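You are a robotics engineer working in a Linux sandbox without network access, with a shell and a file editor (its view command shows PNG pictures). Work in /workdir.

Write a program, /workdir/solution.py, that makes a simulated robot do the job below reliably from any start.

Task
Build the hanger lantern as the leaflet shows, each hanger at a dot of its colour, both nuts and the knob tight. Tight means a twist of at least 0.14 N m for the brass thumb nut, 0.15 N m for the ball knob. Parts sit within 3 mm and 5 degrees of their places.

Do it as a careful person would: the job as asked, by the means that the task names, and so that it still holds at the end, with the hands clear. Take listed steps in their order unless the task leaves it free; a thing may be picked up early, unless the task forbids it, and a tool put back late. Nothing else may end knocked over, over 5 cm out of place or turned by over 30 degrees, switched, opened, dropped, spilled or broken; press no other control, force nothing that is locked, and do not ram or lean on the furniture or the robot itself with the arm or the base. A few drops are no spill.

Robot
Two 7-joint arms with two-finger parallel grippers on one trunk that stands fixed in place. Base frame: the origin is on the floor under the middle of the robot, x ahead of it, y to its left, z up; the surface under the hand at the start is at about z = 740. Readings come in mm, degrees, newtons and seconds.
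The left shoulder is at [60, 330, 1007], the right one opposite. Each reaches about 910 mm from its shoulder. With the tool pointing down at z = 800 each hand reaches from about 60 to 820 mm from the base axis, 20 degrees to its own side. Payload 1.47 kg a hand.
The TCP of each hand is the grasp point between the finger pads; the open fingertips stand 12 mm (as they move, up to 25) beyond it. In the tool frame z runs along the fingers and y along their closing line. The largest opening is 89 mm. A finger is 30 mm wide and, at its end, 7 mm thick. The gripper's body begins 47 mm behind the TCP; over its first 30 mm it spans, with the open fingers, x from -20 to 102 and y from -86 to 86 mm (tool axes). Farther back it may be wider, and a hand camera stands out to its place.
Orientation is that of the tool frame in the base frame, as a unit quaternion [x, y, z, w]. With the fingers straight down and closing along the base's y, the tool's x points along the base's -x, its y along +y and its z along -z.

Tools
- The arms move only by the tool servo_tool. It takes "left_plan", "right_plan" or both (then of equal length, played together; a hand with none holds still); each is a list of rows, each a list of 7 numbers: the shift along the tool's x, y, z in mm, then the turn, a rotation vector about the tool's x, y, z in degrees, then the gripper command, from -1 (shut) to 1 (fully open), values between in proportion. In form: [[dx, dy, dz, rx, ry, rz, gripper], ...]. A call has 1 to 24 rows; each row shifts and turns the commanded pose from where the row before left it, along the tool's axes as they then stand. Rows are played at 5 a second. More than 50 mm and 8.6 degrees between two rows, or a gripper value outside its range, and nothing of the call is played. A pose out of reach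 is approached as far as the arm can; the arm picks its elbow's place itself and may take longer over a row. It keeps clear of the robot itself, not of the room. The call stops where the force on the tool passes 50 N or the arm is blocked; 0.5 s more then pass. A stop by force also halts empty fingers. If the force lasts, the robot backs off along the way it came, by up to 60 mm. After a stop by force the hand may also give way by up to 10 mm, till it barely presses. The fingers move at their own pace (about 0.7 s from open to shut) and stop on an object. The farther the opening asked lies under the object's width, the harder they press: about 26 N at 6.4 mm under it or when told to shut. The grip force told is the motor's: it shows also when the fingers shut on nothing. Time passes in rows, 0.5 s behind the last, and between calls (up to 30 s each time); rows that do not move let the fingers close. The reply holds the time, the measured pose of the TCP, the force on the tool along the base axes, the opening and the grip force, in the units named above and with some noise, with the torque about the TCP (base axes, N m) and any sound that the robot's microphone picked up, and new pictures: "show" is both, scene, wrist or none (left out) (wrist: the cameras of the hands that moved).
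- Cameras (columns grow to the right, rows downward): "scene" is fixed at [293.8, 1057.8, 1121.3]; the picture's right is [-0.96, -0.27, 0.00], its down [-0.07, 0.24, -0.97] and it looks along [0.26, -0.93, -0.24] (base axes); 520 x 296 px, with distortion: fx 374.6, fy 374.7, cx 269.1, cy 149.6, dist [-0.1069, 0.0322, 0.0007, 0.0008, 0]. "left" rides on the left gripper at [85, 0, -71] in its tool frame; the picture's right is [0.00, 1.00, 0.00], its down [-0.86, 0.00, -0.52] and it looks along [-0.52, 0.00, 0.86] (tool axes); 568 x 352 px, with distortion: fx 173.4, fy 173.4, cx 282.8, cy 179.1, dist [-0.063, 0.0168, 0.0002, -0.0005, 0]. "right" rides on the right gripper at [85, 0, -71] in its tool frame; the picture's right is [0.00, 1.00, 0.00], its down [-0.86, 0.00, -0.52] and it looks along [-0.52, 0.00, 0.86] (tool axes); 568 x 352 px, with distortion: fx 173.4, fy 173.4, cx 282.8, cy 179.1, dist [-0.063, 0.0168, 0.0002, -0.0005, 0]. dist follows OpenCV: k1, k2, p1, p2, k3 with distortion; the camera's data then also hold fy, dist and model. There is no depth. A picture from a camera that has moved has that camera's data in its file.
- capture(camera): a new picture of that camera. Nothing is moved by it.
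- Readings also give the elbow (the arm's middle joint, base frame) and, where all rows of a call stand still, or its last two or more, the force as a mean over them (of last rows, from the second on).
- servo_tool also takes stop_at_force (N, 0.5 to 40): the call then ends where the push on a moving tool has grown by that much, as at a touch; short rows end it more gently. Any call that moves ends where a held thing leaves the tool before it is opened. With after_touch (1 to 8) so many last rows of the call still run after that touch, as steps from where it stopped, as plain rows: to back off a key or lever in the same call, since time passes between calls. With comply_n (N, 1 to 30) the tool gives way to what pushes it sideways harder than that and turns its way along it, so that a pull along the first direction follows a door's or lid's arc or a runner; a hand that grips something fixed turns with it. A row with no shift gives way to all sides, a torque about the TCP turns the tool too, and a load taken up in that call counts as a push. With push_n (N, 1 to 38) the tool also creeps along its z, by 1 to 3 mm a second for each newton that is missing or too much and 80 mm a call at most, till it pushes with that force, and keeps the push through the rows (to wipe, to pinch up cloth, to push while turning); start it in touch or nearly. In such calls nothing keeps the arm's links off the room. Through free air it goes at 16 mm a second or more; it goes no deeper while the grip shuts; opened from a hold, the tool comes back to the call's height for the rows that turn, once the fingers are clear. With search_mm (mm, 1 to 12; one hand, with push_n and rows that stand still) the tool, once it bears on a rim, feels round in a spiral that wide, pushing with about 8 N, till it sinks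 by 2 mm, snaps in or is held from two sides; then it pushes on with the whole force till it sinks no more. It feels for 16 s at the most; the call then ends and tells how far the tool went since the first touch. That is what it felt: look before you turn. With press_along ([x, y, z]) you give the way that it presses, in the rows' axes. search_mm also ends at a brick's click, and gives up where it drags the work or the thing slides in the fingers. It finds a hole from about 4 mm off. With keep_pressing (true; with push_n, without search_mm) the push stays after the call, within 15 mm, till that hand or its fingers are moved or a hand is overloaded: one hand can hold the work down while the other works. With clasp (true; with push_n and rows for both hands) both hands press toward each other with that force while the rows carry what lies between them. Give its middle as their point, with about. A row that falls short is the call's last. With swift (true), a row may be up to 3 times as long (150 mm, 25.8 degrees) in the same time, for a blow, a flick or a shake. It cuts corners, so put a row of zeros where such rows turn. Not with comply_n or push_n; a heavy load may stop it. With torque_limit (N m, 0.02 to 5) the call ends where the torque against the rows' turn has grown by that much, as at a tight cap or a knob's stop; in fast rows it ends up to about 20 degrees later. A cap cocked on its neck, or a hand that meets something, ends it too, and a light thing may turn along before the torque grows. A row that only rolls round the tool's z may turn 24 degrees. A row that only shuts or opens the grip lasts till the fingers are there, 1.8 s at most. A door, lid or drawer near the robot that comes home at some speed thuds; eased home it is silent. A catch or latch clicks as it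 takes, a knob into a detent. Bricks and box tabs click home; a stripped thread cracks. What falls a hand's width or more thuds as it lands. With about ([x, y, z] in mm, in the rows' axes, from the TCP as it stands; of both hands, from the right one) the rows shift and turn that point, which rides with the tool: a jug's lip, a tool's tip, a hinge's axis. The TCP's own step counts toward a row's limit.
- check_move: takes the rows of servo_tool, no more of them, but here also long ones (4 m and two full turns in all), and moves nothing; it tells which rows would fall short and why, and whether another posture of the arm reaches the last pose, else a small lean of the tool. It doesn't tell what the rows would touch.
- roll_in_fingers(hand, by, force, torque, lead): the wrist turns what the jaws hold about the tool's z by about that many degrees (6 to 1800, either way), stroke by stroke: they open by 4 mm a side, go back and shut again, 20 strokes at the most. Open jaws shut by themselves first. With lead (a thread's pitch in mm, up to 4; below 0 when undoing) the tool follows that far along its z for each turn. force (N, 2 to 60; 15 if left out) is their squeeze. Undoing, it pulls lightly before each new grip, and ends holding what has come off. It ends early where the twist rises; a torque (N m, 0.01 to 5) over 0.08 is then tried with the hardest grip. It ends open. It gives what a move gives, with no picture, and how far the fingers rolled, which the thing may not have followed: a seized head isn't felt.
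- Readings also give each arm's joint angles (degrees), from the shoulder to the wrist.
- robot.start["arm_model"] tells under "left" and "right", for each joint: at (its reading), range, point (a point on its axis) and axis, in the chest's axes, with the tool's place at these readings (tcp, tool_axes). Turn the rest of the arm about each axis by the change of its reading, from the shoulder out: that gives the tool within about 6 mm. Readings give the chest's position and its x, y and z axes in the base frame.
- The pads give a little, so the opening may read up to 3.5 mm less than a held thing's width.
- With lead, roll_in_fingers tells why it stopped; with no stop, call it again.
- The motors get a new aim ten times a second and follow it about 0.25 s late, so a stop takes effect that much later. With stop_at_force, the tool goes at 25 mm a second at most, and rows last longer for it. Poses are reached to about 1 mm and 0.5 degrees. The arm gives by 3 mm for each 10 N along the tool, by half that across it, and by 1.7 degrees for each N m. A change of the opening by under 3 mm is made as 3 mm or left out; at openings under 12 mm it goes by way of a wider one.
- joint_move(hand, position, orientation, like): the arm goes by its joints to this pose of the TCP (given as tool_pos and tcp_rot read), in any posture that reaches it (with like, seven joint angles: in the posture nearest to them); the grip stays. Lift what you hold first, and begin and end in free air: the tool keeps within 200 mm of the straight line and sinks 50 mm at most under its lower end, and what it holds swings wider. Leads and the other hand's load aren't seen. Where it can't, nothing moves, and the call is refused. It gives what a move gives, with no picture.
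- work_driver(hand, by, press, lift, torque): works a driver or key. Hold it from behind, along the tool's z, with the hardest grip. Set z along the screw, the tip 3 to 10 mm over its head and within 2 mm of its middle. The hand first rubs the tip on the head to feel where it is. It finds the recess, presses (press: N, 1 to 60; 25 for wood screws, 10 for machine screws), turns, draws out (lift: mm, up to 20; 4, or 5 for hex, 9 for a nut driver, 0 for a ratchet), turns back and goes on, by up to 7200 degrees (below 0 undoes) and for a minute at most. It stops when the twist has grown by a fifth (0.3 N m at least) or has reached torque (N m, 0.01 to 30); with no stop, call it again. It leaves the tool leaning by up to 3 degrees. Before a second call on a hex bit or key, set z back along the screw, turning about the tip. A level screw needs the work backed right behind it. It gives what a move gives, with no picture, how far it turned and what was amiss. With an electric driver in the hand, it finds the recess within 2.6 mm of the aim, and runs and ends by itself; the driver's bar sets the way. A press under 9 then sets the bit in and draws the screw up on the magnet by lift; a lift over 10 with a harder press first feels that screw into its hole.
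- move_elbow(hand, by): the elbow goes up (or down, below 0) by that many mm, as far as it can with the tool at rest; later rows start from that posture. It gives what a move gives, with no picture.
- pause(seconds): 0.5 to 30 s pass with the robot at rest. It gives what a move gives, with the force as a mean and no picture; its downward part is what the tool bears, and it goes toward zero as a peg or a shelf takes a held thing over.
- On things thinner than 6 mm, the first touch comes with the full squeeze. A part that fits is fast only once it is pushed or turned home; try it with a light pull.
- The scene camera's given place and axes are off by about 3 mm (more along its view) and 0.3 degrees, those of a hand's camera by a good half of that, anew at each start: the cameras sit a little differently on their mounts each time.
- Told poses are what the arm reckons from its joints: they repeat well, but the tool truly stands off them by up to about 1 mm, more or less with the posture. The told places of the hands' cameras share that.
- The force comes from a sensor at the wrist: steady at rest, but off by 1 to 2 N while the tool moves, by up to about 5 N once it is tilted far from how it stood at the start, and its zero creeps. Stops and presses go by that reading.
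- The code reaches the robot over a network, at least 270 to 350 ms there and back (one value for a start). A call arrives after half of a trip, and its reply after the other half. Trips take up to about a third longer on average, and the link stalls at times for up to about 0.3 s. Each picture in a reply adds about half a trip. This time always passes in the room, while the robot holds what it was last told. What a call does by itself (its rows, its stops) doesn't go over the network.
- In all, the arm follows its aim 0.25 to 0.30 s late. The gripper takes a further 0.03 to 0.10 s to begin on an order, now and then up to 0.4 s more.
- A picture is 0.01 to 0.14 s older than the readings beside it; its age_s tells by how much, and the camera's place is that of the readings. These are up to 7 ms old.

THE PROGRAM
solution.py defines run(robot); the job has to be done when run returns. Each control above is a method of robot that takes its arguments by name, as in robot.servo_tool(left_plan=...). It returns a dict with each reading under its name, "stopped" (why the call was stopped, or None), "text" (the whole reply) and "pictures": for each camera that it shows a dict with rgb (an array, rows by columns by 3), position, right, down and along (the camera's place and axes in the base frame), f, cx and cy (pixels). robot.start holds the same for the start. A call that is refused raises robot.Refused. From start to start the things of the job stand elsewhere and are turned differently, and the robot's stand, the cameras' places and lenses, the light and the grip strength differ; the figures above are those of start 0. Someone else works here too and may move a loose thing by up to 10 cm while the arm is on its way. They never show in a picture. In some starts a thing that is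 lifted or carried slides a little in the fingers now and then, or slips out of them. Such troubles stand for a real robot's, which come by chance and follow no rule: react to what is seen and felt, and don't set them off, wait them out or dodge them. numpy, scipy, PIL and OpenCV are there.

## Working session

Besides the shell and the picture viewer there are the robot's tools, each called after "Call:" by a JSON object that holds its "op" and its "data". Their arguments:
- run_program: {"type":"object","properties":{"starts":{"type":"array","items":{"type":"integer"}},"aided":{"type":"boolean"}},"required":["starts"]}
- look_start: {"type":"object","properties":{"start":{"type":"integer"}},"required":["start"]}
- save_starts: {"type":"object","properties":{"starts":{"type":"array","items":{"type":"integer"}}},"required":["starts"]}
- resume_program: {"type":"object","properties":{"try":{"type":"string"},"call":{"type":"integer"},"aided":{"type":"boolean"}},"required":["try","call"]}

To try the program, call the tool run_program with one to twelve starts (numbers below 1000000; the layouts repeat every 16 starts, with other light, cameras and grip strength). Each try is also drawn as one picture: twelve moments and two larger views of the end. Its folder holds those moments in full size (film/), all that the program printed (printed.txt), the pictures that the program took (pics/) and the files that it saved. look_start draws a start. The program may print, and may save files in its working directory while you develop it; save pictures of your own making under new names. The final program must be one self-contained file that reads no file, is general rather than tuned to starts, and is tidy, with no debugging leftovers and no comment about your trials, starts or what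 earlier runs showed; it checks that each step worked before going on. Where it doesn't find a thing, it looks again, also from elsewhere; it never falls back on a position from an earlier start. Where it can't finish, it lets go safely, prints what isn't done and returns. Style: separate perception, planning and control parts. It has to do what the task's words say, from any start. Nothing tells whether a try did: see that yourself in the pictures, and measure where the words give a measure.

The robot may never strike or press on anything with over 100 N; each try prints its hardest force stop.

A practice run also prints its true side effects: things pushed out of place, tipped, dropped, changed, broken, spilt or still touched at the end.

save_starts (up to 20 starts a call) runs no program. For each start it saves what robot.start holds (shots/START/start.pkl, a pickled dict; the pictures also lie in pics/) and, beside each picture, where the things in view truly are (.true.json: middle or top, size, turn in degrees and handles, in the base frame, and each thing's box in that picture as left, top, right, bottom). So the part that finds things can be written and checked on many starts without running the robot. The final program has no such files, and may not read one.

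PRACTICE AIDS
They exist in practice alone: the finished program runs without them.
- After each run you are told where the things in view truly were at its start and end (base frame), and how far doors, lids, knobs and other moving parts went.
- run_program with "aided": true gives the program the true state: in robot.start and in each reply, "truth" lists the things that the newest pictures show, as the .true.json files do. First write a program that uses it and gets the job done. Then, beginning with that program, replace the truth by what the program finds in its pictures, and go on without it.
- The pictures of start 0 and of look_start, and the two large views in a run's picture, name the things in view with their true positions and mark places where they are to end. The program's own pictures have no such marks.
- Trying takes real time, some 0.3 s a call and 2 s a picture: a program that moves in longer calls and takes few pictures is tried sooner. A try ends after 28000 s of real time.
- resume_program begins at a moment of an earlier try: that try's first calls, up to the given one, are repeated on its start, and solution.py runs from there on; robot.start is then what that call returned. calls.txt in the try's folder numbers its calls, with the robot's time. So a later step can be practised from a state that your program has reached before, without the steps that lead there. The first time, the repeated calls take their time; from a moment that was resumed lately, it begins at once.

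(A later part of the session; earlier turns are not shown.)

```bash
cd /workdir && ls && wc -l src/* && cat b.sh
```

```text
__pycache__
b.sh
cal0.py
data.py
dev.py
ed.py
exp
kin0.py
lens.pkl
lg.sh
lib0.py
m1.py
m2.py
m3.py
m4.py
m5.py
mot0.py
pics
rp.py
runs
seat.pkl
sheet.py
shots
solution.py
src
start0
t1.py
t10.py
t11.py
t12.py
t13.py
t14.py
t15.py
t16.py
t17.py
t18.py
t19.py
t2.py
t20.py
t21.py
t22.py
t23.py
t24.py
t25.py
t26.py
t27.py
t28.py
t29.py
t3.py
t4.py
t5.py
t6.py
t7.py
t8.py
t9.py
v
  112 src/10_geometry.py
  115 src/20_solids.py
  110 src/25_parts.py
  113 src/27_kinds.py
  187 src/30_vision.py
   76 src/32_find.py
   61 src/34_track.py
   76 src/40_kin.py
   88 src/42_bench.py
  250 src/50_plan.py
  168 src/60_hand.py
  489 src/70_job.py
 1845 total
#!/bin/bash
# b.sh final | b.sh dev [stop-expression] [resume-checkpoint]
cd /workdir; cat src/*.py > solution.py
if [ "$1" = dev ]; then
  cat exp/trace.py >> solution.py
  echo "STOP = ${2:-None}" >> solution.py
  echo "RESUME = '/workdir/runs/$3'" >> solution.py
  [ -f exp/patch.py ] && cat exp/patch.py >> solution.py
fi
python -c "exec(open('solution.py').read())" && wc -l solution.py
```

```bash
cd /workdir && cat src/10_geometry.py src/20_solids.py src/25_parts.py
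```

```text
"""Builds the hanger lantern: candle, sleeve, beads, disc, nuts, hangers, lid and knob.

Lengths are in mm, angles in degrees, forces in N, all in the robot's base frame unless said otherwise.
"""
import copy
import heapq
from contextlib import suppress
from dataclasses import dataclass, field, replace
from functools import partial
from itertools import product
from operator import itemgetter

import cv2
import numpy as np
from scipy.ndimage import gaussian_filter1d, maximum_filter
from scipy.optimize import least_squares
from scipy.spatial.transform import Rotation


class Trouble(Exception):
    """A step did not go as it should."""


class Slipped(Trouble):
    """A held part has left the fingers."""


# ======================================================================================================
# Geometry
# ======================================================================================================

X, Y, Z = np.eye(3)
first = itemgetter(0)


def rot(axis, degrees):
    return Rotation.from_rotvec(np.asarray(axis, float) * np.radians(degrees)).as_matrix()


def rotvec(matrix):
    return Rotation.from_matrix(matrix).as_rotvec(degrees=True)


def heading(azimuth):
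    return np.array([np.cos(np.radians(azimuth)), np.sin(np.radians(azimuth)), 0.0])


def azimuth_of(vector):
    return float(np.degrees(np.arctan2(vector[1], vector[0])))


def wrap(angle, period=360.0):
    return (angle + period / 2) % period - period / 2


def unit(vectors):
    return vectors / (np.linalg.norm(vectors, axis=-1, keepdims=True) + 1e-12)


def flat(vector):
    return np.asarray(vector, float) * [1, 1, 0]


def pointing(axis):
    """The least turn that takes z to the axis."""
    return rot(unit(np.cross(Z, axis) + 1e-9 * X), np.degrees(np.arccos(np.clip(axis[2], -1, 1))))


def lean(azimuth, tilt):
    """Tool axes with the fingers down, tilted toward the azimuth, and the camera on that side."""
    return rot(Z, azimuth) @ rot(Y, -tilt) @ np.diag([1.0, -1.0, -1.0])


@dataclass(frozen=True, eq=False)
class Pose:
    p: np.ndarray
    R: np.ndarray = field(default_factory=lambda: np.eye(3))

    def __matmul__(self, other):
        if isinstance(other, Pose):
            return Pose(self.p + self.R @ other.p, self.R @ other.R)
        return np.asarray(other, float) @ self.R.T + self.p

    def __add__(self, shift):
        return Pose(self.p + shift, self.R)

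    def __sub__(self, shift):
        return Pose(self.p - shift, self.R)

    @property
    def inv(self):
        return Pose(-self.R.T @ self.p, self.R.T)

    @property
    def yaw(self):
        return azimuth_of(self.R[:, 0])

    @property
    def tilt(self):
        return float(np.degrees(np.arccos(np.clip(self.R[2, 2], -1, 1))))

    def turned(self, matrix, about):
        return Pose(about + matrix @ (self.p - about), matrix @ self.R)

    def toward(self, other, share):
        turn = rotvec(self.R.T @ other.R)
        return Pose(self.p + share * (other.p - self.p), self.R @ rot(turn, share))


def upright(position, yaw=0.0):
    return Pose(np.asarray(position, float), rot(Z, yaw))



@dataclass(frozen=True, eq=False)
class Solid:
    """A box, or a cylinder along z, given by its middle and half its size."""

    pose: Pose
    half: np.ndarray
    round: bool = False

    def at(self, pose):
        return replace(self, pose=pose @ self.pose)

    def distance(self, points):
        local = np.abs(self.pose.inv @ points)
        if self.round:
            local[..., 0], local[..., 1] = np.hypot(local[..., 0], local[..., 1]), -1e3
        over = local - self.half
        return np.linalg.norm(np.maximum(over, 0), axis=-1) + np.minimum(over.max(-1), 0)

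    def hides(self, eye, points, grown):
        """Whether the solid, grown by so much, stands between the eye and each of the points."""
        origin, half = self.pose.inv @ eye, self.half + grown
        ray = (points - eye) @ self.pose.R + 1e-9
        low, high = np.sort([(-half - origin) / ray, (half - origin) / ray], axis=0)
        enter, leave = np.maximum(low.max(-1), 0), np.minimum(high.min(-1), 1)
        if self.round:
            square = (ray[..., :2] ** 2).sum(-1)
            nearest = -(ray[..., :2] @ origin[:2]) / square
            chord = np.sqrt(np.maximum(nearest ** 2 - (origin[:2] @ origin[:2] - half[0] ** 2) / square, 0))
            enter, leave = np.maximum(enter, nearest - chord), np.minimum(leave, nearest + chord)
        return enter < leave

    def skin(self, step):
        """Points on the surface, no farther apart than the step."""
        grid = np.stack(np.meshgrid(*[np.linspace(-1, 1, int(np.ceil(2 * h / step)) + 1) for h in self.half]), -1)
        grid = grid[np.abs(grid).max(-1) == 1]
        if self.round:
            grid[:, :2] = unit(grid[:, :2]) * np.abs(grid[:, :2]).max(-1, keepdims=True)
        return self.pose @ (grid * self.half)


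def box(xs, ys, zs):
    low, high = np.sort([xs, ys, zs], axis=1).T
    return Solid(Pose((low + high) / 2), (high - low) / 2)


def drum(radius, low, high, at=(0, 0)):
    return Solid(upright([*at, (low + high) / 2]), np.array([radius, radius, (high - low) / 2]), True)


def ring(radius, z, at=(0, 0), step=4.0):
    """Edge marks round a level circle. A mark is a point and the edge's direction there."""
    angles = np.linspace(0, 2 * np.pi, int(np.clip(2 * np.pi * radius / step, 10, 64)), endpoint=False)
    out = np.stack([np.cos(angles), np.sin(angles), 0 * angles], -1)
    return np.stack([radius * out + [*at, z], np.cross(Z, out)], 1)


def lines(*corners, step=4.0):
    """Edge marks along straight lines from corner to corner."""
    marks = []
    for a, b in zip(np.array(corners[:-1], float), np.array(corners[1:], float)):
        count = int(np.clip(np.linalg.norm(b - a) / step, 1, 10))
        marks += [(a + (b - a) * (i + 1) / (count + 1), unit(b - a)) for i in range(count)]
    return np.array(marks)


def carried(marks, pose):
    return np.stack([pose @ marks[:, 0], marks[:, 1] @ pose.R.T], 1)


@dataclass(frozen=True, eq=False)
class Shape:
    """What a thing looks like and the room it takes, in its own frame.

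    Sharp edges are listed. The flanks of posts, the rims of balls (radius, height, from and to which height) and
    the mouths of a bore (radius, height, facing up or down) follow from where the eye is.
    """

    edges: tuple = ()
    posts: tuple = ()
    balls: tuple = ()
    mouths: tuple = ()
    bulk: tuple = ()

    @property
    def solids(self):
        return [*self.posts, *self.bulk]

    @property
    def middle(self):
        return np.mean([solid.pose.p for solid in self.solids], 0)

    def outline(self, eye):
        """The edge marks that the thing itself doesn't hide from the eye."""
        marks = list(self.edges)
        for post in self.posts:
            away = flat(eye - post.pose.p)
            share = post.half[0] / (np.linalg.norm(away) + 1e-9)
            for side in (-1, 1) if share < 0.7 else ():
                flank = post.pose.p + post.half[0] * heading(azimuth_of(away) + side * np.degrees(np.arccos(share)))
                marks.append(lines(flank - post.half[2] * Z, flank + post.half[2] * Z))
        for radius, z, (low, high) in self.balls:
            toward = unit(eye - z * Z)
            share = radius / np.linalg.norm(eye - z * Z)
            facing = Pose(z * Z + share * radius * toward, pointing(toward))
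            rim = carried(ring(radius * np.sqrt(1 - share ** 2), 0, step=2.5), facing)
            marks.append(rim[(rim[:, 0, 2] > low) & (rim[:, 0, 2] < high)])
        marks += [ring(radius, z, step=1.5) for radius, z, way in self.mouths if way * unit(eye - z * Z)[2] > 0.25]
        marks = np.concatenate(marks)
        return marks[~hidden(eye, marks[:, 0], self.solids, -0.4)]


def hidden(eye, points, solids, grown):
    return np.any([np.zeros(points.shape[:-1], bool)] + [solid.hides(eye, points, grown) for solid in solids], 0)


# ======================================================================================================
# The kit and the gripper. A part's origin is the middle of its underside.
# ======================================================================================================

STATIONS = 22.5 + 45 * np.arange(8)
POST_PLACES = (-46.0, 46.0)
BASE_TOP, POST_TOP, ROD_TIP = 28.0, 206.0, 242.0
DISC_SEAT, DISC_TOP, HUB_TOP, STUD_TIP = 222.0, 8.6, 34.0, 66.0
HANGER_RADIUS, HANGER_SEAT, HANGER_LENGTH = 69.5, 4.0, 250.0
DOT_RADIUS = 82.1
CANDLE_SEAT, SLEEVE_SEAT, LID_SEAT, KNOB_SEAT = 16.0, 22.0, 244.0, 278.0
PITCH, THREAD_LEAD_IN = 1.0, 4.0


def round_about(marks):
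    return np.concatenate([carried(marks, upright(0 * Z, angle)) for angle in STATIONS])


def hanger_shape():
    def mirrored(points):
        return points + [(x, HANGER_LENGTH - z) for x, z in points[::-1]]

    def on_faces(points):
        return [lines(*[(x, y, z) for x, z in points], step=8) for y in (-4.8, 4.8)]

    def strut(a, b):
        a, b = np.insert(a, 1, 0.0), np.insert(b, 1, 0.0)
        return Solid(Pose((a + b) / 2, pointing(unit(b - a))), np.array([5, 4.8, np.linalg.norm(b - a) / 2]))

    edges = on_faces(mirrored([(7.7, 6), (7.7, 24), (46.2, 87.5), (58, 101), (73.5, 112), (81, 119.5), (82.8, 124.9)]))
    edges += on_faces(mirrored([(-0.3, 35), (54, 124.9)]))
    bulk = [box((54, 73), (-4.8, 4.8), (112, 138)), box((73, 82.5), (-4.8, 4.8), (120, 130))]
    for end, inward in ((0, 1), (HANGER_LENGTH, -1)):
        edges += on_faces([(-7.7, end + 6 * inward), (-7.7, end + 31 * inward)])
        edges.append(lines(*[(5.3 * x, 4.7 * y, end + 0.3 * inward)
                             for x, y in ((-1, -1), (1, -1), (1, 1), (-1, 1), (-1, -1))], step=2))
        bulk += [box((-7.7, 7.7), (-4.8, 4.8), (end + inward, end + 32 * inward)),
                 strut((3.8, end + 29 * inward), (59.0, end + 120 * inward))]
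    return Shape(tuple(edges), (drum(3.3, 32, 218, at=(-4.5, 0)),), bulk=tuple(bulk))


BASE = Shape(
    (ring(89, BASE_TOP), ring(30.1, BASE_TOP), round_about(ring(4.8, BASE_TOP, at=(DOT_RADIUS, 0))),
     round_about(lines(*[(x, y, BASE_TOP) for x, y in ((75, -5.3), (59.6, -5.3), (59.6, 5.3), (75, 5.3))])),
     *[ring(5.9, POST_TOP, at=(0, y)) for y in POST_PLACES], *[ring(1.8, ROD_TIP, at=(0, y)) for y in POST_PLACES]),
    (*[drum(5.9, BASE_TOP, POST_TOP, at=(0, y)) for y in POST_PLACES],
     *[drum(2.6, POST_TOP, ROD_TIP - 1, at=(0, y)) for y in POST_PLACES]),
    bulk=(drum(89, 0, BASE_TOP),))
CANDLE = Shape((ring(22.3, 100), ring(19, 100), ring(22.3, 0)), (drum(22.3, 0, 100),), bulk=(drum(4, 100, 114),))
SLEEVE = Shape((ring(29.1, 135), ring(26.7, 135), ring(29.1, 0)), (drum(29.1, 0, 135),))
BEAD = Shape(balls=((10.6, 8, (-0.3, 16.3)),), mouths=((3.3, 16, 1), (6.8, 16, 1), (3.3, 0, -1), (6.8, 0, -1)),
             bulk=(drum(6.5, 0, 16), drum(9.5, 5, 11)))
NUT = Shape((ring(9.4, 11.6, step=2.5), ring(9.7, 1, step=2.5)), (drum(9.7, 1, 11.4),), mouths=((3.1, 12, 1),))
DISC = Shape(
    (round_about(lines(*[(x, y, DISC_TOP) for x, y in (
        (70.1, -29), (74.5, -7.3), (70.5, -5.6), (58.5, -5.6), (58.5, 5.6), (70.5, 5.6), (74.5, 7.3), (70.1, 29))],
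        step=6)), ring(12, HUB_TOP), ring(12, DISC_TOP), ring(1.9, STUD_TIP)),
    (drum(12, DISC_TOP, HUB_TOP), drum(2.6, HUB_TOP, STUD_TIP - 1)), bulk=(drum(75, 0, DISC_TOP),))
DISC_HOLES = Shape(tuple(ring(3.5, DISC_TOP, at=(0, y)) for y in POST_PLACES), bulk=DISC.posts)
HANGER = hanger_shape()
LID = Shape((ring(79.5, 13.6), ring(67.6, 13.6), ring(83.7, 0.4), ring(15.3, 33), ring(3.1, 33)),
            (drum(15.3, 15, 33),), bulk=(drum(79, 2, 13.6), drum(83.5, 0, 1)))
KNOB = Shape(balls=((13.6, 19, (9, 40)),), bulk=(drum(6, 0, 30), drum(11, 11, 27)))

# What stands round the jig, in the frame of the base as it is found.
TABLE_LEVEL = -9.0
JIG = [box((91, 105), (-52, 52), (0, 16)).at(upright(0 * Z, yaw)) for yaw in (0, 90, 180, 270)]
RAILS = [box((x - 6, x + 6), (268, 430), (0, 8)) for x in (-135, -65)]
RACK = box((-22, 22), (-36, 36), (-HANGER_SEAT, 24))
TABLE = box((-225, 700), (-700, 900), (-70, TABLE_LEVEL))
BOARD = box((-190, 160), (-450, 440), (TABLE_LEVEL, 0))
LEAFLET = box((0, 170), (110, 550), (0, 340)).at(Pose(np.array([215, 0, TABLE_LEVEL]), rot(Y, 30)))
SHELF_FRONT = -595.0
SHELVES = box((-900, -200), (-1200, SHELF_FRONT), (-700, 1200))
WHOLE_AREA = box((-450, 350), (-600, 600), (0, 258))
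PARTS_AREA, RACKS_AREA = box((-250, 210), (30, 540), (0, 140)), box((-210, 110), (-440, -190), (0, 258))

# A hand's camera in the tool frame.
MOUNT = Pose(np.array([85.05, 0, -70.3]), rot(Y, -31.16) @ rot(Z, 90))
FULLY_OPEN = 89.0


def fingertip(gap):
    """How far the fingertips stand beyond the TCP."""
    return np.sqrt(55 ** 2 - (gap / 2 - 9) ** 2) - 30.0


def gripper(gap):
    """The gripper in the tool frame: fingers first, the camera's housing last."""
    tip, inner = fingertip(gap), gap / 2
    solids = []
    for side in (-1, 1):
        solids += [box((-15.5, 15.5), side * (inner + np.array([0, 7.3])), (tip - 42, tip)),
                   box((-8, 8), side * (inner + np.array([7, 14.3])), (tip - 42, tip - 11)),
                   box((-12, 12), side * (inner + np.array([5, 24])), (tip - 60, tip - 38)),
                   box((-12, 12), (side * 10, side * (52 + 0.38 * gap)), (-70, tip - 55))]
    return solids + [box((-20, 38), (-52, 52), (-150, -47)), box((-55, -20), (-17, 17), (-117, -80)),
                     box((-38, 38), (-38, 38), (-170, -90)), box((38, 90), (-13, 13), (-130, -85)),
                     box((72, 102), (-13, 13), (-95, -62))]


def finger_shape(side, opened):
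    """The edges of one finger that a hand's camera sees. The origin is the middle of the pad's end."""
    strokes = [((15.65, 2.5, -1.9), (15.65, 6.3, -1.9)), ((15.65, 6.85, -3), (15.65, 6.85, -14)),
               ((7.6, 9, -11), (7.6, 13, -11)), ((7.6, 13.85, -12), (7.6, 13.85, -29))]
    if opened:
        strokes += [((13, 0, -0.3), (-13, 0, -0.3)), ((-15.65, 0, -5), (-15.65, 0, -35))]
    return Shape(tuple(lines(*np.array(stroke) * [1, side, 1], step=1.5) for stroke in strokes))
```

```bash
cd /workdir && cat src/27_kinds.py src/30_vision.py src/32_find.py src/34_track.py
```

```text
@dataclass(frozen=True, eq=False)
class Look:
    """How a kind of part is told in pictures."""

    shape: Shape
    paint: str
    spots: np.ndarray                     # points of the part that show its paint
    lies: tuple = (upright(0 * Z),)       # the ways it may rest, over the board's level
    sketch: Shape = None                  # an outline that all these have in common, on the first one's level
    doubt: tuple = (3, 3, 3, 0.01, 0.01, 0.01)
    key: Shape = None                     # edges that tell its turn where the outline doesn't


def lying(azimuth, height, middle):
    """A part on its side, with the point that far along its axis at the height."""
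    axes = rot(Z, azimuth) @ rot(Y, 90)
    return Pose(height * Z - axes @ (middle * Z), axes)


BASE_LOOK = Look(BASE, "wood", ring(45, BASE_TOP)[:, 0], tuple(upright(0 * Z, yaw) for yaw in range(0, 180, 5)),
                 Shape((ring(89, BASE_TOP), ring(30.1, BASE_TOP))), (3, 3, 3, 0.01, 0.01, 3))
CANDLE_LOOK = Look(CANDLE, "cream", ring(14, 94)[:, 0])
SLEEVE_LOOK = Look(SLEEVE, "pale", ring(27, 130)[:, 0])
BEAD_LOOK = Look(BEAD, "wood", ring(6, 12)[:, 0],
                 tuple(pose + level * Z for level in (0, TABLE_LEVEL)
                       for pose in (upright(0 * Z), *[lying(azimuth, 10.5, 8) for azimuth in range(0, 180, 20)])),
                 Shape(balls=((10.5, 5, (-20, 20)),)))
NUT_LOOK = Look(NUT, "brass", ring(6.5, 11)[:, 0])
DISC_LOOK = Look(DISC, "wood", ring(35, DISC_TOP)[:, 0],
                 tuple(Pose(7 * Z, slope @ rot(Z, yaw)) for yaw in (0, 11, 22, 34)
                       for slope in (np.eye(3), *[rot(heading(azimuth), 11) for azimuth in range(0, 360, 60)])),
                 Shape((ring(75, DISC_TOP, step=9), ring(12, HUB_TOP), ring(12, DISC_TOP)), DISC.posts),
                 (3, 3, 5, 5, 5, 6), DISC_HOLES)
LID_LOOK = Look(LID, "pale", ring(45, 14)[:, 0], doubt=(3, 3, 3, 2, 2, 0.01))
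KNOB_LOOK = Look(KNOB, "teal", ring(6, 24)[:, 0])
HANGER_LOOKS = [Look(HANGER, paint, lines((0, 0, 250), (0, 0, 222), (40, 0, 160), step=12)[:, 0],
                     (upright(HANGER_SEAT * Z),), doubt=(3, 3, 0.6, 1.2, 1.2, 3)) for paint in ("yellow", "teal")]

OPEN_BY, LIFT, PAD = 15.0, 38.0, 15.65
SPANNER_GAP, SPANNER_TRAIL, SPANNER_SLACK = 74.0, 33.0, 12.0
ALL_ROUND = tuple(range(0, 360, 15))


@dataclass(frozen=True, eq=False)
class Kind:
    """How a kind of part is taken and set in its seat."""

    name: str
    look: Look
    seats: tuple                          # in the lantern's frame
    width: float                          # what the fingers read on it
    floor: float                          # how low on it the fingertips go
    entry: float                          # how far over its seat it meets what guides it in
    stops: tuple                          # where to look on the way in: behind, to the right of and over the seat
    leans: tuple = (0, 5, 10, 16, 24, 35)
    sides: tuple = ALL_ROUND              # the azimuths at which it can be gripped
    turns: tuple = ALL_ROUND              # the turns with which it fits its seat
    aheads: tuple = (8,)                  # how far past its axis leaning fingers may go
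    clear: float = 45.0                   # how far back along the fingers the hand is clear of it
    release: float = 6.0                  # how much the fingers open to let it go
    shy: float = 0.0                      # how far the hand moves to its right meanwhile
    covers: bool = False                  # whether it hides the lantern from the camera once it is over its seat
    reversible: float = 0.0               # its height, if either end may be up
    torque: float = 0.0                   # what makes it tight, if it has a thread

    @property
    def shape(self):
        return self.look.shape

    @property
    def count(self):
        return 4 if self.shape is HANGER else len(self.seats)

    @property
    def small(self):
        return max(solid.half.max() for solid in self.shape.solids) < 20

    @property
    def rest(self):
        """How far over its seat it comes to rest when it is set down."""
        return self.entry - THREAD_LEAD_IN if self.torque else 0.0

    def grip(self, azimuth, tilt, ahead=8):
        """The tool's pose in the part's frame."""
        axes = lean(azimuth, tilt)
        tip = np.clip(0.4 * tilt, -8, ahead) * heading(azimuth) + (self.floor + PAD * abs(axes[2, 0])) * Z
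        return Pose(tip - fingertip(self.width) * axes[:, 2], axes)


def seats_at(height, places=(0,)):
    return tuple(upright([0, y, height]) for y in places)


SOCKETS = tuple(upright(HANGER_RADIUS * heading(station) + HANGER_SEAT * Z, station) for station in STATIONS)
CANDLES = Kind("candle", CANDLE_LOOK, seats_at(CANDLE_SEAT), 44.7, 45, 12, ((80, 0, 26), (0, 0, 18)), (45, 55, 38),
               aheads=(-1,), clear=65, release=5)
SLEEVES = Kind("sleeve", SLEEVE_LOOK, seats_at(SLEEVE_SEAT), 57.7, 96, 6, ((80, 0, 120), (0, 0, 120), (0, 0, 13)),
               (78, 70, 85), aheads=(2,), clear=65, release=4, reversible=135)
BEADS = Kind("bead", BEAD_LOOK, seats_at(POST_TOP, POST_PLACES), 20.6, 2, 36, ((0, 0, 54), (0, 0, 41)), reversible=16)
DISCS = Kind("disc", DISC_LOOK, seats_at(DISC_SEAT), 24.1, 11, 20, ((100, 0, 36), (0, 0, 25)), turns=(0, 180),
             clear=65, covers=True)
NUTS = Kind("nut", NUT_LOOK, seats_at(DISC_SEAT + DISC_TOP, POST_PLACES), 19.9, 2, 11.4, ((0, 0, 30), (0, 0, 16)),
            reversible=12, torque=0.14)
YELLOWS, TEALS = (Kind(f"{look.paint} hanger", look, SOCKETS, 15.9, 229.6, 24, ((0, 60, LIFT), (0, 22, 31), (0, 0, 30)),
                       (20, 26, 14, 32), (90,), (0,), aheads=(7, -3), clear=40, release=4.5, shy=2)
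                  for look in HANGER_LOOKS)
LIDS = Kind("lid", LID_LOOK, seats_at(LID_SEAT), 31.9, 17, 32, ((105, 0, 56), (0, 0, 51), (0, 0, 47)), covers=True)
KNOBS = Kind("knob", KNOB_LOOK, seats_at(KNOB_SEAT), 27.0, 11, 10, ((0, 0, 28), (0, 0, 15)), torque=0.15)

LOOSE_KINDS, HANGER_KINDS = (SLEEVES, CANDLES, LIDS, DISCS, KNOBS, NUTS, BEADS), (YELLOWS, TEALS)
LEAFLET_ORDER = (CANDLES, SLEEVES, BEADS, DISCS, NUTS, YELLOWS, TEALS, LIDS, KNOBS)


# ======================================================================================================
# Perception
# ======================================================================================================

@dataclass(frozen=True, eq=False)
class Lens:
    """How a camera truly sits against its told place."""

    seat: Pose = upright(0 * Z)


def camera_pose(picture):
    left, _, right = np.linalg.svd(np.array([picture[axis] for axis in ("right", "down", "along")], float).T)
    return Pose(np.array(picture["position"], float), left @ right)


def sample(image, pixels):
    pixels = pixels.astype(np.float32)
    return cv2.remap(image, pixels[..., 0], pixels[..., 1], cv2.INTER_LINEAR)


class View:
    """A hand camera's picture, with the tool's pose and the fingers' opening at that moment."""

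    def __init__(self, picture, lens, mount, gap):
        self.picture, self.lens, self.gap = picture, lens, gap
        self.told = camera_pose(picture)
        self.tool = self.told @ mount.inv
        self.rgb = np.asarray(picture["rgb"], np.float32)[..., :3]
        self.light = 255 * (self.rgb / 255) ** 2.2
        self.grain = self._grain()
        self.free = self._free()

    @property
    def pose(self):
        return self.told @ self.lens.seat

    def through(self, lens):
        view = copy.copy(self)
        view.lens = lens
        return view

    def project(self, points):
        local = self.pose.inv @ points
        x, y = np.moveaxis(np.clip(local[..., :2] / np.maximum(local[..., 2:], 1e-3), -3, 3), -1, 0)
        k1, k2, p1, p2, k3 = self.picture["dist"]
        r2 = x * x + y * y
        gain = 1 + r2 * (k1 + r2 * (k2 + r2 * k3))
        u = x * gain + 2 * p1 * x * y + p2 * (r2 + 2 * x * x)
        v = y * gain + 2 * p2 * x * y + p1 * (r2 + 2 * y * y)
        return np.stack([self.picture["f"] * u + self.picture["cx"], self.picture["fy"] * v + self.picture["cy"]], -1)

    def _grain(self):
        """The direction of the edge at each pixel, as a doubled angle, with a length of 1 where it is sharp."""
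        level = cv2.GaussianBlur(200 * np.log(self.rgb + 40), (0, 0), 0.6)
        du, dv = (cv2.Scharr(level, cv2.CV_32F, *order, scale=1 / 32) for order in ((1, 0), (0, 1)))
        uu, vv, uv = (du * du).sum(-1), (dv * dv).sum(-1), (du * dv).sum(-1)
        angle = np.arctan2(2 * uv, uu - vv) / 2
        pixels, aside = np.dstack(np.indices(uu.shape)[::-1]), 2.5 * np.dstack([np.cos(angle), np.sin(angle)])
        shading = np.minimum(sample(uu + vv, pixels + aside), sample(uu + vv, pixels - aside))
        return np.dstack([uu - vv, 2 * uv]) / (uu + vv + 4 * shading + 7.0 ** 2)[..., None]

    def _free(self):
        """1 where the picture shows more than the gripper and its own border."""
        free = np.zeros(self.rgb.shape[:2], np.float32)
        free[4:-4, 4:-4] = 1
        for solid in gripper(self.gap)[:9]:
            points = self.tool @ solid.skin(20)
            points = points[(self.pose.inv @ points)[:, 2] > 15]
            cv2.fillConvexPoly(free, cv2.convexHull(self.project(points).round().astype(np.int32)), 0)
        return free

    def unhidden(self, marks, others):
        solids = [solid.at(self.tool) for solid in gripper(self.gap)[:9]]
        inside = np.abs(self.project(marks[:, 0]) / self.rgb.shape[1::-1] - 0.5).max(-1) < 0.485
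        return inside & ~hidden(self.pose.p, marks[:, 0], solids, 1.2) & ~hidden(self.pose.p, marks[:, 0], others, 0.3)

    def across(self, points, directions):
        """Where edge marks fall in the picture, and the unit vectors across them."""
        pixels = self.project(points)
        return pixels, unit(self.project(points + 0.1 * directions) - pixels)[..., ::-1] * [1, -1]

    def agreement(self, pixels, normals, grain):
        doubled = np.stack([normals[..., 0] ** 2 - normals[..., 1] ** 2, 2 * normals.prod(-1)], -1)
        return (sample(grain, pixels) * doubled).sum(-1)

    def blurred(self, blur):
        return cv2.GaussianBlur(self.grain, (0, 0), blur) * self.free[..., None]

    def snap(self, marks, reach):
        """The picture's edge nearest to each mark: its pixel, the direction across it, and how clear it is."""
        pixels, normals = self.across(marks[:, 0], marks[:, 1])
        steps = np.arange(-reach - 2, reach + 2.1, 0.25)
        line = pixels[:, None] + steps[:, None] * normals[:, None]
        profile = np.mean([sample(self.light, line + shift * normals[:, None, ::-1] * [1, -1])
                           for shift in (-0.7, 0, 0.7)], 0)
        slope = 4 * np.linalg.norm(gaussian_filter1d(profile, 2.4, axis=1, order=1), axis=-1)
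        slope /= 2.2 * (profile.mean((1, 2))[:, None] / 255 + 0.01) ** 0.545
        peaks = np.sqrt(slope) * np.exp(-0.5 * (steps / reach) ** 2) * (np.abs(steps) <= reach)
        peaks *= (slope >= np.roll(slope, 1, 1)) & (slope >= np.roll(slope, -1, 1))
        rows, best = np.arange(len(marks)), np.clip(peaks.argmax(1), 1, len(steps) - 2)
        before, top, after = (slope[rows, best + i] for i in (-1, 0, 1))
        offsets = steps[best] + 0.25 * np.clip((before - after) / (2 * (before - 2 * top + after) - 1e-9), -1, 1)
        found = pixels + offsets[:, None] * normals
        aligned = self.agreement(found[None], normals[None], self.grain)[0] > 0.1
        return found, normals, (peaks[rows, best] > 0) * aligned * np.clip((top - 2.5) / 8, 0, 1)

    def colours(self, points):
        if not len(points):
            return np.zeros((0, 3))
        pixels = self.project(points)[None]
        return sample(self.rgb, pixels)[0][sample(self.free, pixels)[0] > 0.99]


def visible(view, shape, pose, others=()):
    """The shape's edge marks, in its own frame, that the view can show."""
    marks = shape.outline(pose.inv @ view.pose.p)
    return marks if others is None else marks[view.unhidden(carried(marks, pose), others)]


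def nudged(pose, change):
    """The pose shifted by the first three numbers and turned about its origin by the next three."""
    return Pose(pose.p + change[:3], rot(change[3:6], 1) @ pose.R)


def adjust(scene, doubt, reaches):
    """The numbers, each near zero within its doubt, that lay scene(numbers) best on the pictures' edges.

    A scene is a list of (view, shape, pose, solids in the way); None for the last leaves out the gripper too.
    """
    doubt = np.asarray(doubt, float)
    scaled = np.zeros(len(doubt))
    for reach in reaches:
        matches = []
        for view, shape, pose, others in scene(scaled * doubt):
            marks = visible(view, shape, pose, others)
            matches.append((marks[:, 0], *view.snap(carried(marks, pose), reach)) if len(marks) else None)

        def misfit(trial):
            off = np.concatenate([np.zeros(0)] + [
                ((view.project(pose @ match[0]) - match[1]) * match[2]).sum(-1) * np.sqrt(match[3])
                for (view, _, pose, _), match in zip(scene(trial * doubt), matches) if match])
            soft = 0.2 * reach
            return np.r_[np.sign(off) * soft * np.sqrt(np.log1p((off / soft) ** 2)) / 0.4, trial]

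        scaled = least_squares(misfit, scaled, max_nfev=12).x
    return scaled * doubt


def fit(views, shape, guess, doubt, others=(), reaches=(4, 3, 2, 1.5)):
    """The pose near the guess at which the shape lies on the pictures' edges."""
    return nudged(guess, adjust(lambda change: [(view, shape, nudged(guess, change), others) for view in views],
                                doubt, reaches))


def support(views, shape, pose, others=()):
    """How much of the shape's outline the pictures show at this pose, from about 0 to 1."""
    total, count = 0.0, 12
    for view in views:
        marks = carried(visible(view, shape, pose, others), pose)
        if len(marks):
            total += view.agreement(*view.across(marks[None, :, 0], marks[None, :, 1]), view.grain).sum()
            count += len(marks)
    return total / count


def scan(views, shape, pose, span, step, blur, tile=24):
    """The places round the pose, on its level and best first, where the pictures show the shape's outline."""
    count = tile * np.ceil(2 * np.broadcast_to(span, 2) / (tile * step)).astype(int)
    shifts = step * np.stack(np.meshgrid(*[np.arange(n) - (n - 1) / 2 for n in count], [0], indexing="ij"), -1)[:, :, 0]
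    total, weight = np.zeros((2, *count))
    for view in views:
        grain = view.blurred(blur)
        for i, j in np.ndindex(*count // tile):
            part = np.s_[i * tile:(i + 1) * tile, j * tile:(j + 1) * tile]
            middle = shifts[part].mean((0, 1))
            marks = carried(visible(view, shape, pose + middle, None), pose)
            marks = marks[np.unique(np.linspace(0, len(marks) - 1, 70).astype(int))]
            normals = view.across(marks[:, 0] + middle, marks[:, 1])[1]
            pixels = view.project(marks[:, 0] + shifts[part].reshape(-1, 1, 3))
            total[part] += view.agreement(pixels, normals, grain).mean(-1).reshape(tile, tile)
            weight[part] += sample(view.free, pixels).mean(-1).reshape(tile, tile)
    score = total / (weight + 0.4)
    peaks = np.argwhere((score == maximum_filter(score, int(16 / step))) & (score > 0.05))
    return sorted([(score[i, j], pose + shifts[i, j]) for i, j in peaks], key=lambda peak: -peak[0])


def calibrate(views, base):
    """A camera's true seat, from views of the fingers and of the base. Also gives the base's pose."""
    openings = sorted({round(view.gap / 8) for view in views})
    fingers = {(side, opened): finger_shape(side, opened) for side in (-1, 1) for opened in (False, True)}

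    def scene(numbers):
        lens, place, things = Lens(nudged(upright(0 * Z), numbers)), nudged(base, numbers[6:12]), []
        for view, sag in zip(views, numbers[12 + len(openings):].reshape(-1, 3)):
            view = view.through(lens)
            inner = (view.gap / 2 + 0.45 if view.gap > 3 else -0.7) + numbers[12 + openings.index(round(view.gap / 8))]
            things.append((view, BASE, place + sag, ()))
            things += [(view, fingers[side, view.gap > 20], view.tool @ upright([0, side * inner, fingertip(view.gap)]),
                        None) for side in (-1, 1)]
        return things

    doubt = [1.7, 1.7, 2.5, 0.2, 0.2, 0.2, 4, 4, 4, 0.05, 0.05, 2] + [0.2] * len(openings) + [0.5] * 3 * len(views)
    numbers = adjust(scene, doubt, (6, 4, 3, 2, 1.5))
    return Lens(nudged(upright(0 * Z), numbers)), nudged(base, numbers[6:12])


FAINT, LIKELY, CERTAIN = 0.12, 0.3, 0.45
PAINTS = {"wood": ((0.17, -0.29), (0.25, -0.35), (0.33, -0.6), (0.25, -0.22)), "pale": ((0.02, -0.08),),
          "yellow": ((0.0, -0.33), (0.04, -0.55), (0.15, -0.85), (0.3, -1.3)), "teal": ((-0.35, -0.04), (-1.2, 0.0))}
BLENDS = {"cream": ("pale", "wood"), "brass": ("yellow",)}


def paint_share(views, points, paint, others=()):
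    """The share of the points that show the paint about as well as any other. Brass may also glare white."""
    colours = np.concatenate([view.colours(points[~hidden(view.pose.p, points, others, 1)]) for view in views]) + 8
    tints = np.log(colours[:, [0, 2]] / colours[:, [1]])
    off = {name: np.linalg.norm(tints[:, None] - samples, axis=-1).min(1) for name, samples in PAINTS.items()}
    shown = np.min([off[name] for name in BLENDS.get(paint, [paint])], 0) < np.min(list(off.values()), 0) + 0.05
    return (shown | (paint == "brass") & (colours.min(1) > 235)).sum() / (len(shown) + 1)


def likeness(views, look, pose, others=()):
    """How surely the pictures show the part at this pose, from 0 to 1."""
    painted = paint_share(views, pose @ look.spots, look.paint, others)
    return support(views, look.shape, pose, others) * min(1.0, 2 * painted)


def settle(views, look, place, others=()):
    """The part's pose near a place on the board's level, in the way of resting that fits best."""
    guesses = [look.lies[0] + place]
    if len(look.lies) > 1:
        tries = [scan(views, look.shape, lie + place, 12, 1.5, 0.6, tile=16)[:1] for lie in look.lies]
        guesses = [pose for _, pose in tries[0] + sorted(sum(tries[1:], []), key=lambda peak: -peak[0])[:3]] or guesses
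    poses = [fit(views, look.shape, guess, look.doubt, others) for guess in guesses]
    best = max(poses, key=lambda pose: support(views, look.shape, pose, others))
    if best.tilt > 45:
        turned = [best.turned(rot(Z, yaw), best @ look.shape.middle) for yaw in range(0, 360, 4)]
        best = fit(views, look.shape, max(turned, key=lambda pose: support(views, look.shape, pose, others)),
                   look.doubt, others)
    turned = [best @ upright(0 * Z, yaw) for yaw in (0, 45, 90, 135)]
    return max(turned, key=lambda pose: support(views, look.key, pose)) if look.key else best


def search(views, look, middle, span, count=1, others=(), table=None):
    """Up to so many poses of the part in an area round the middle and over the table, the surest first."""
    level = look.lies[0].p
    peaks = scan(views, look.sketch or look.shape, upright(middle + level), span, 3, 1.2)
    peaks = [peak for _, peak in peaks if not table or table.distance(flat(peak.p) + table.pose.p[2] * Z) < 0]
    found = []
    for peak in peaks[:60]:
        heart = peak @ look.spots.mean(0)
        taken = [*others, *[solid.at(pose) for _, pose in found for solid in look.shape.solids]]
        if (all(solid.distance(heart) > 7 for solid in taken)
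                and paint_share(views, peak @ look.spots, look.paint, others) > 0.3):
            pose = settle(views, look, peak.p - level, others)
            apart = all(solid.distance(pose @ look.spots.mean(0)) > 7 for solid in taken)
            found.append((apart * likeness(views, look, pose, others), pose))
        if len(found) > count + 2 or sum(score > CERTAIN for score, _ in found) >= count:
            break
    return sorted([pair for pair in found if pair[0] > LIKELY], key=lambda pair: -pair[0])[:count]


def track_lantern(views, bench, held=(), turns=(0,)):
    """The lantern's pose and its disc's play, near what the bench has or turned from that by one of the turns."""
    parts = [(BASE, None, bench.things([BASE]))]
    parts += [(piece.kind.shape, piece.seat, bench.things([piece])) for piece in bench.fitted(DISCS, LIDS)]

    def scene(lantern, play):
        return [(view, shape, lantern @ play @ seat if seat else lantern, [*others, *held])
                for view in views for shape, seat, others in parts]

    def fitted(turn):
        def poses(numbers):
            return (nudged(upright(bench.lantern.p, bench.lantern.yaw + turn), numbers),
                    nudged(bench.play, np.insert(numbers[6:], 2, [0, 0, 0])))

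        doubt = (1.5, 1.5, 0.8, 0.2, 0.2, 1.5, 0.3, 0.3, 0.3)
        return poses(adjust(lambda numbers: scene(*poses(numbers)), doubt, (5, 3, 2, 1.5)))

    return max(map(fitted, turns), key=lambda pair: sum(support([view], *rest) for view, *rest in scene(*pair)))


def track_hold(view, kind, hold, others):
    """The held part's pose in the tool frame, and whether it has left the given one.

    Between the pads it may slide, mostly down, and swing about the closing line.
    """
    pads = (fingertip(kind.width) - 10) * Z
    down = unit(view.tool.R[2] * [-1, 0, -1])
    ways = np.array([np.cross(Y, down), Y, down]).T
    sag, sway = (0.25, 0.7) if kind.small else (1.0, 2.0)

    def fitted(guess, doubt):
        def moved(numbers):
            return (guess.turned(rot(numbers[3:6], 1), pads) + ways @ numbers[:3]) @ upright(0 * Z, numbers[6])

        pose = moved(adjust(lambda numbers: [(view, kind.shape, view.tool @ moved(numbers), others)],
                            (*doubt, 0.3, sway, 0.3, 2), (4, 3, 2, 1.5)))
        return support([view], kind.shape, view.tool @ pose, others), pose

    shifts = np.array(list(product(sag * np.linspace(-3, 3, 5), [0], np.arange(-4.5, 25 * sag + 6, 1.5)))) @ ways.T
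    grain, guesses = view.blurred(1.0), []
    for swing in np.arange(-5, 5.1, 0.5) * sway:
        swung = hold.turned(rot(Y, swing), pads)
        marks = carried(visible(view, kind.shape, view.tool @ swung, None), view.tool @ swung)
        pixels = view.project(marks[:, 0] + shifts[:, None] @ view.tool.R.T)
        scores = view.agreement(pixels, view.across(marks[:, 0], marks[:, 1])[1], grain).mean(-1)
        guesses.append((scores.max() - 0.002 * abs(swing), swung + shifts[scores.argmax()]))
    firm = fitted(hold, (0.7, 0.15, sag))
    slid = max([fitted(guess, (0.4, 0.15, 1)) for _, guess in sorted(guesses, key=first)[-3:]], key=first)
    return (slid[1], True) if slid[0] > firm[0] + 0.08 else (firm[1], False)


def dot_paints(views, base):
    """The paint of the dot at each of the base's stations. Yellow and teal take turns, and yellow is the redder."""
    dots = base @ [DOT_RADIUS * heading(station) + BASE_TOP * Z for station in STATIONS]
    colours = [np.concatenate([view.colours(dots[start::2]) for view in views]) + 8 for start in (0, 1)]
    even, odd = (np.median(np.log(some[:, 0] / some[:, 2])) for some in colours)
    if not abs(even - odd) > 0.15:
        raise Trouble("the colours of the dots are not clear")
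    return 4 * (["yellow", "teal"] if even > odd else ["teal", "yellow"])
```

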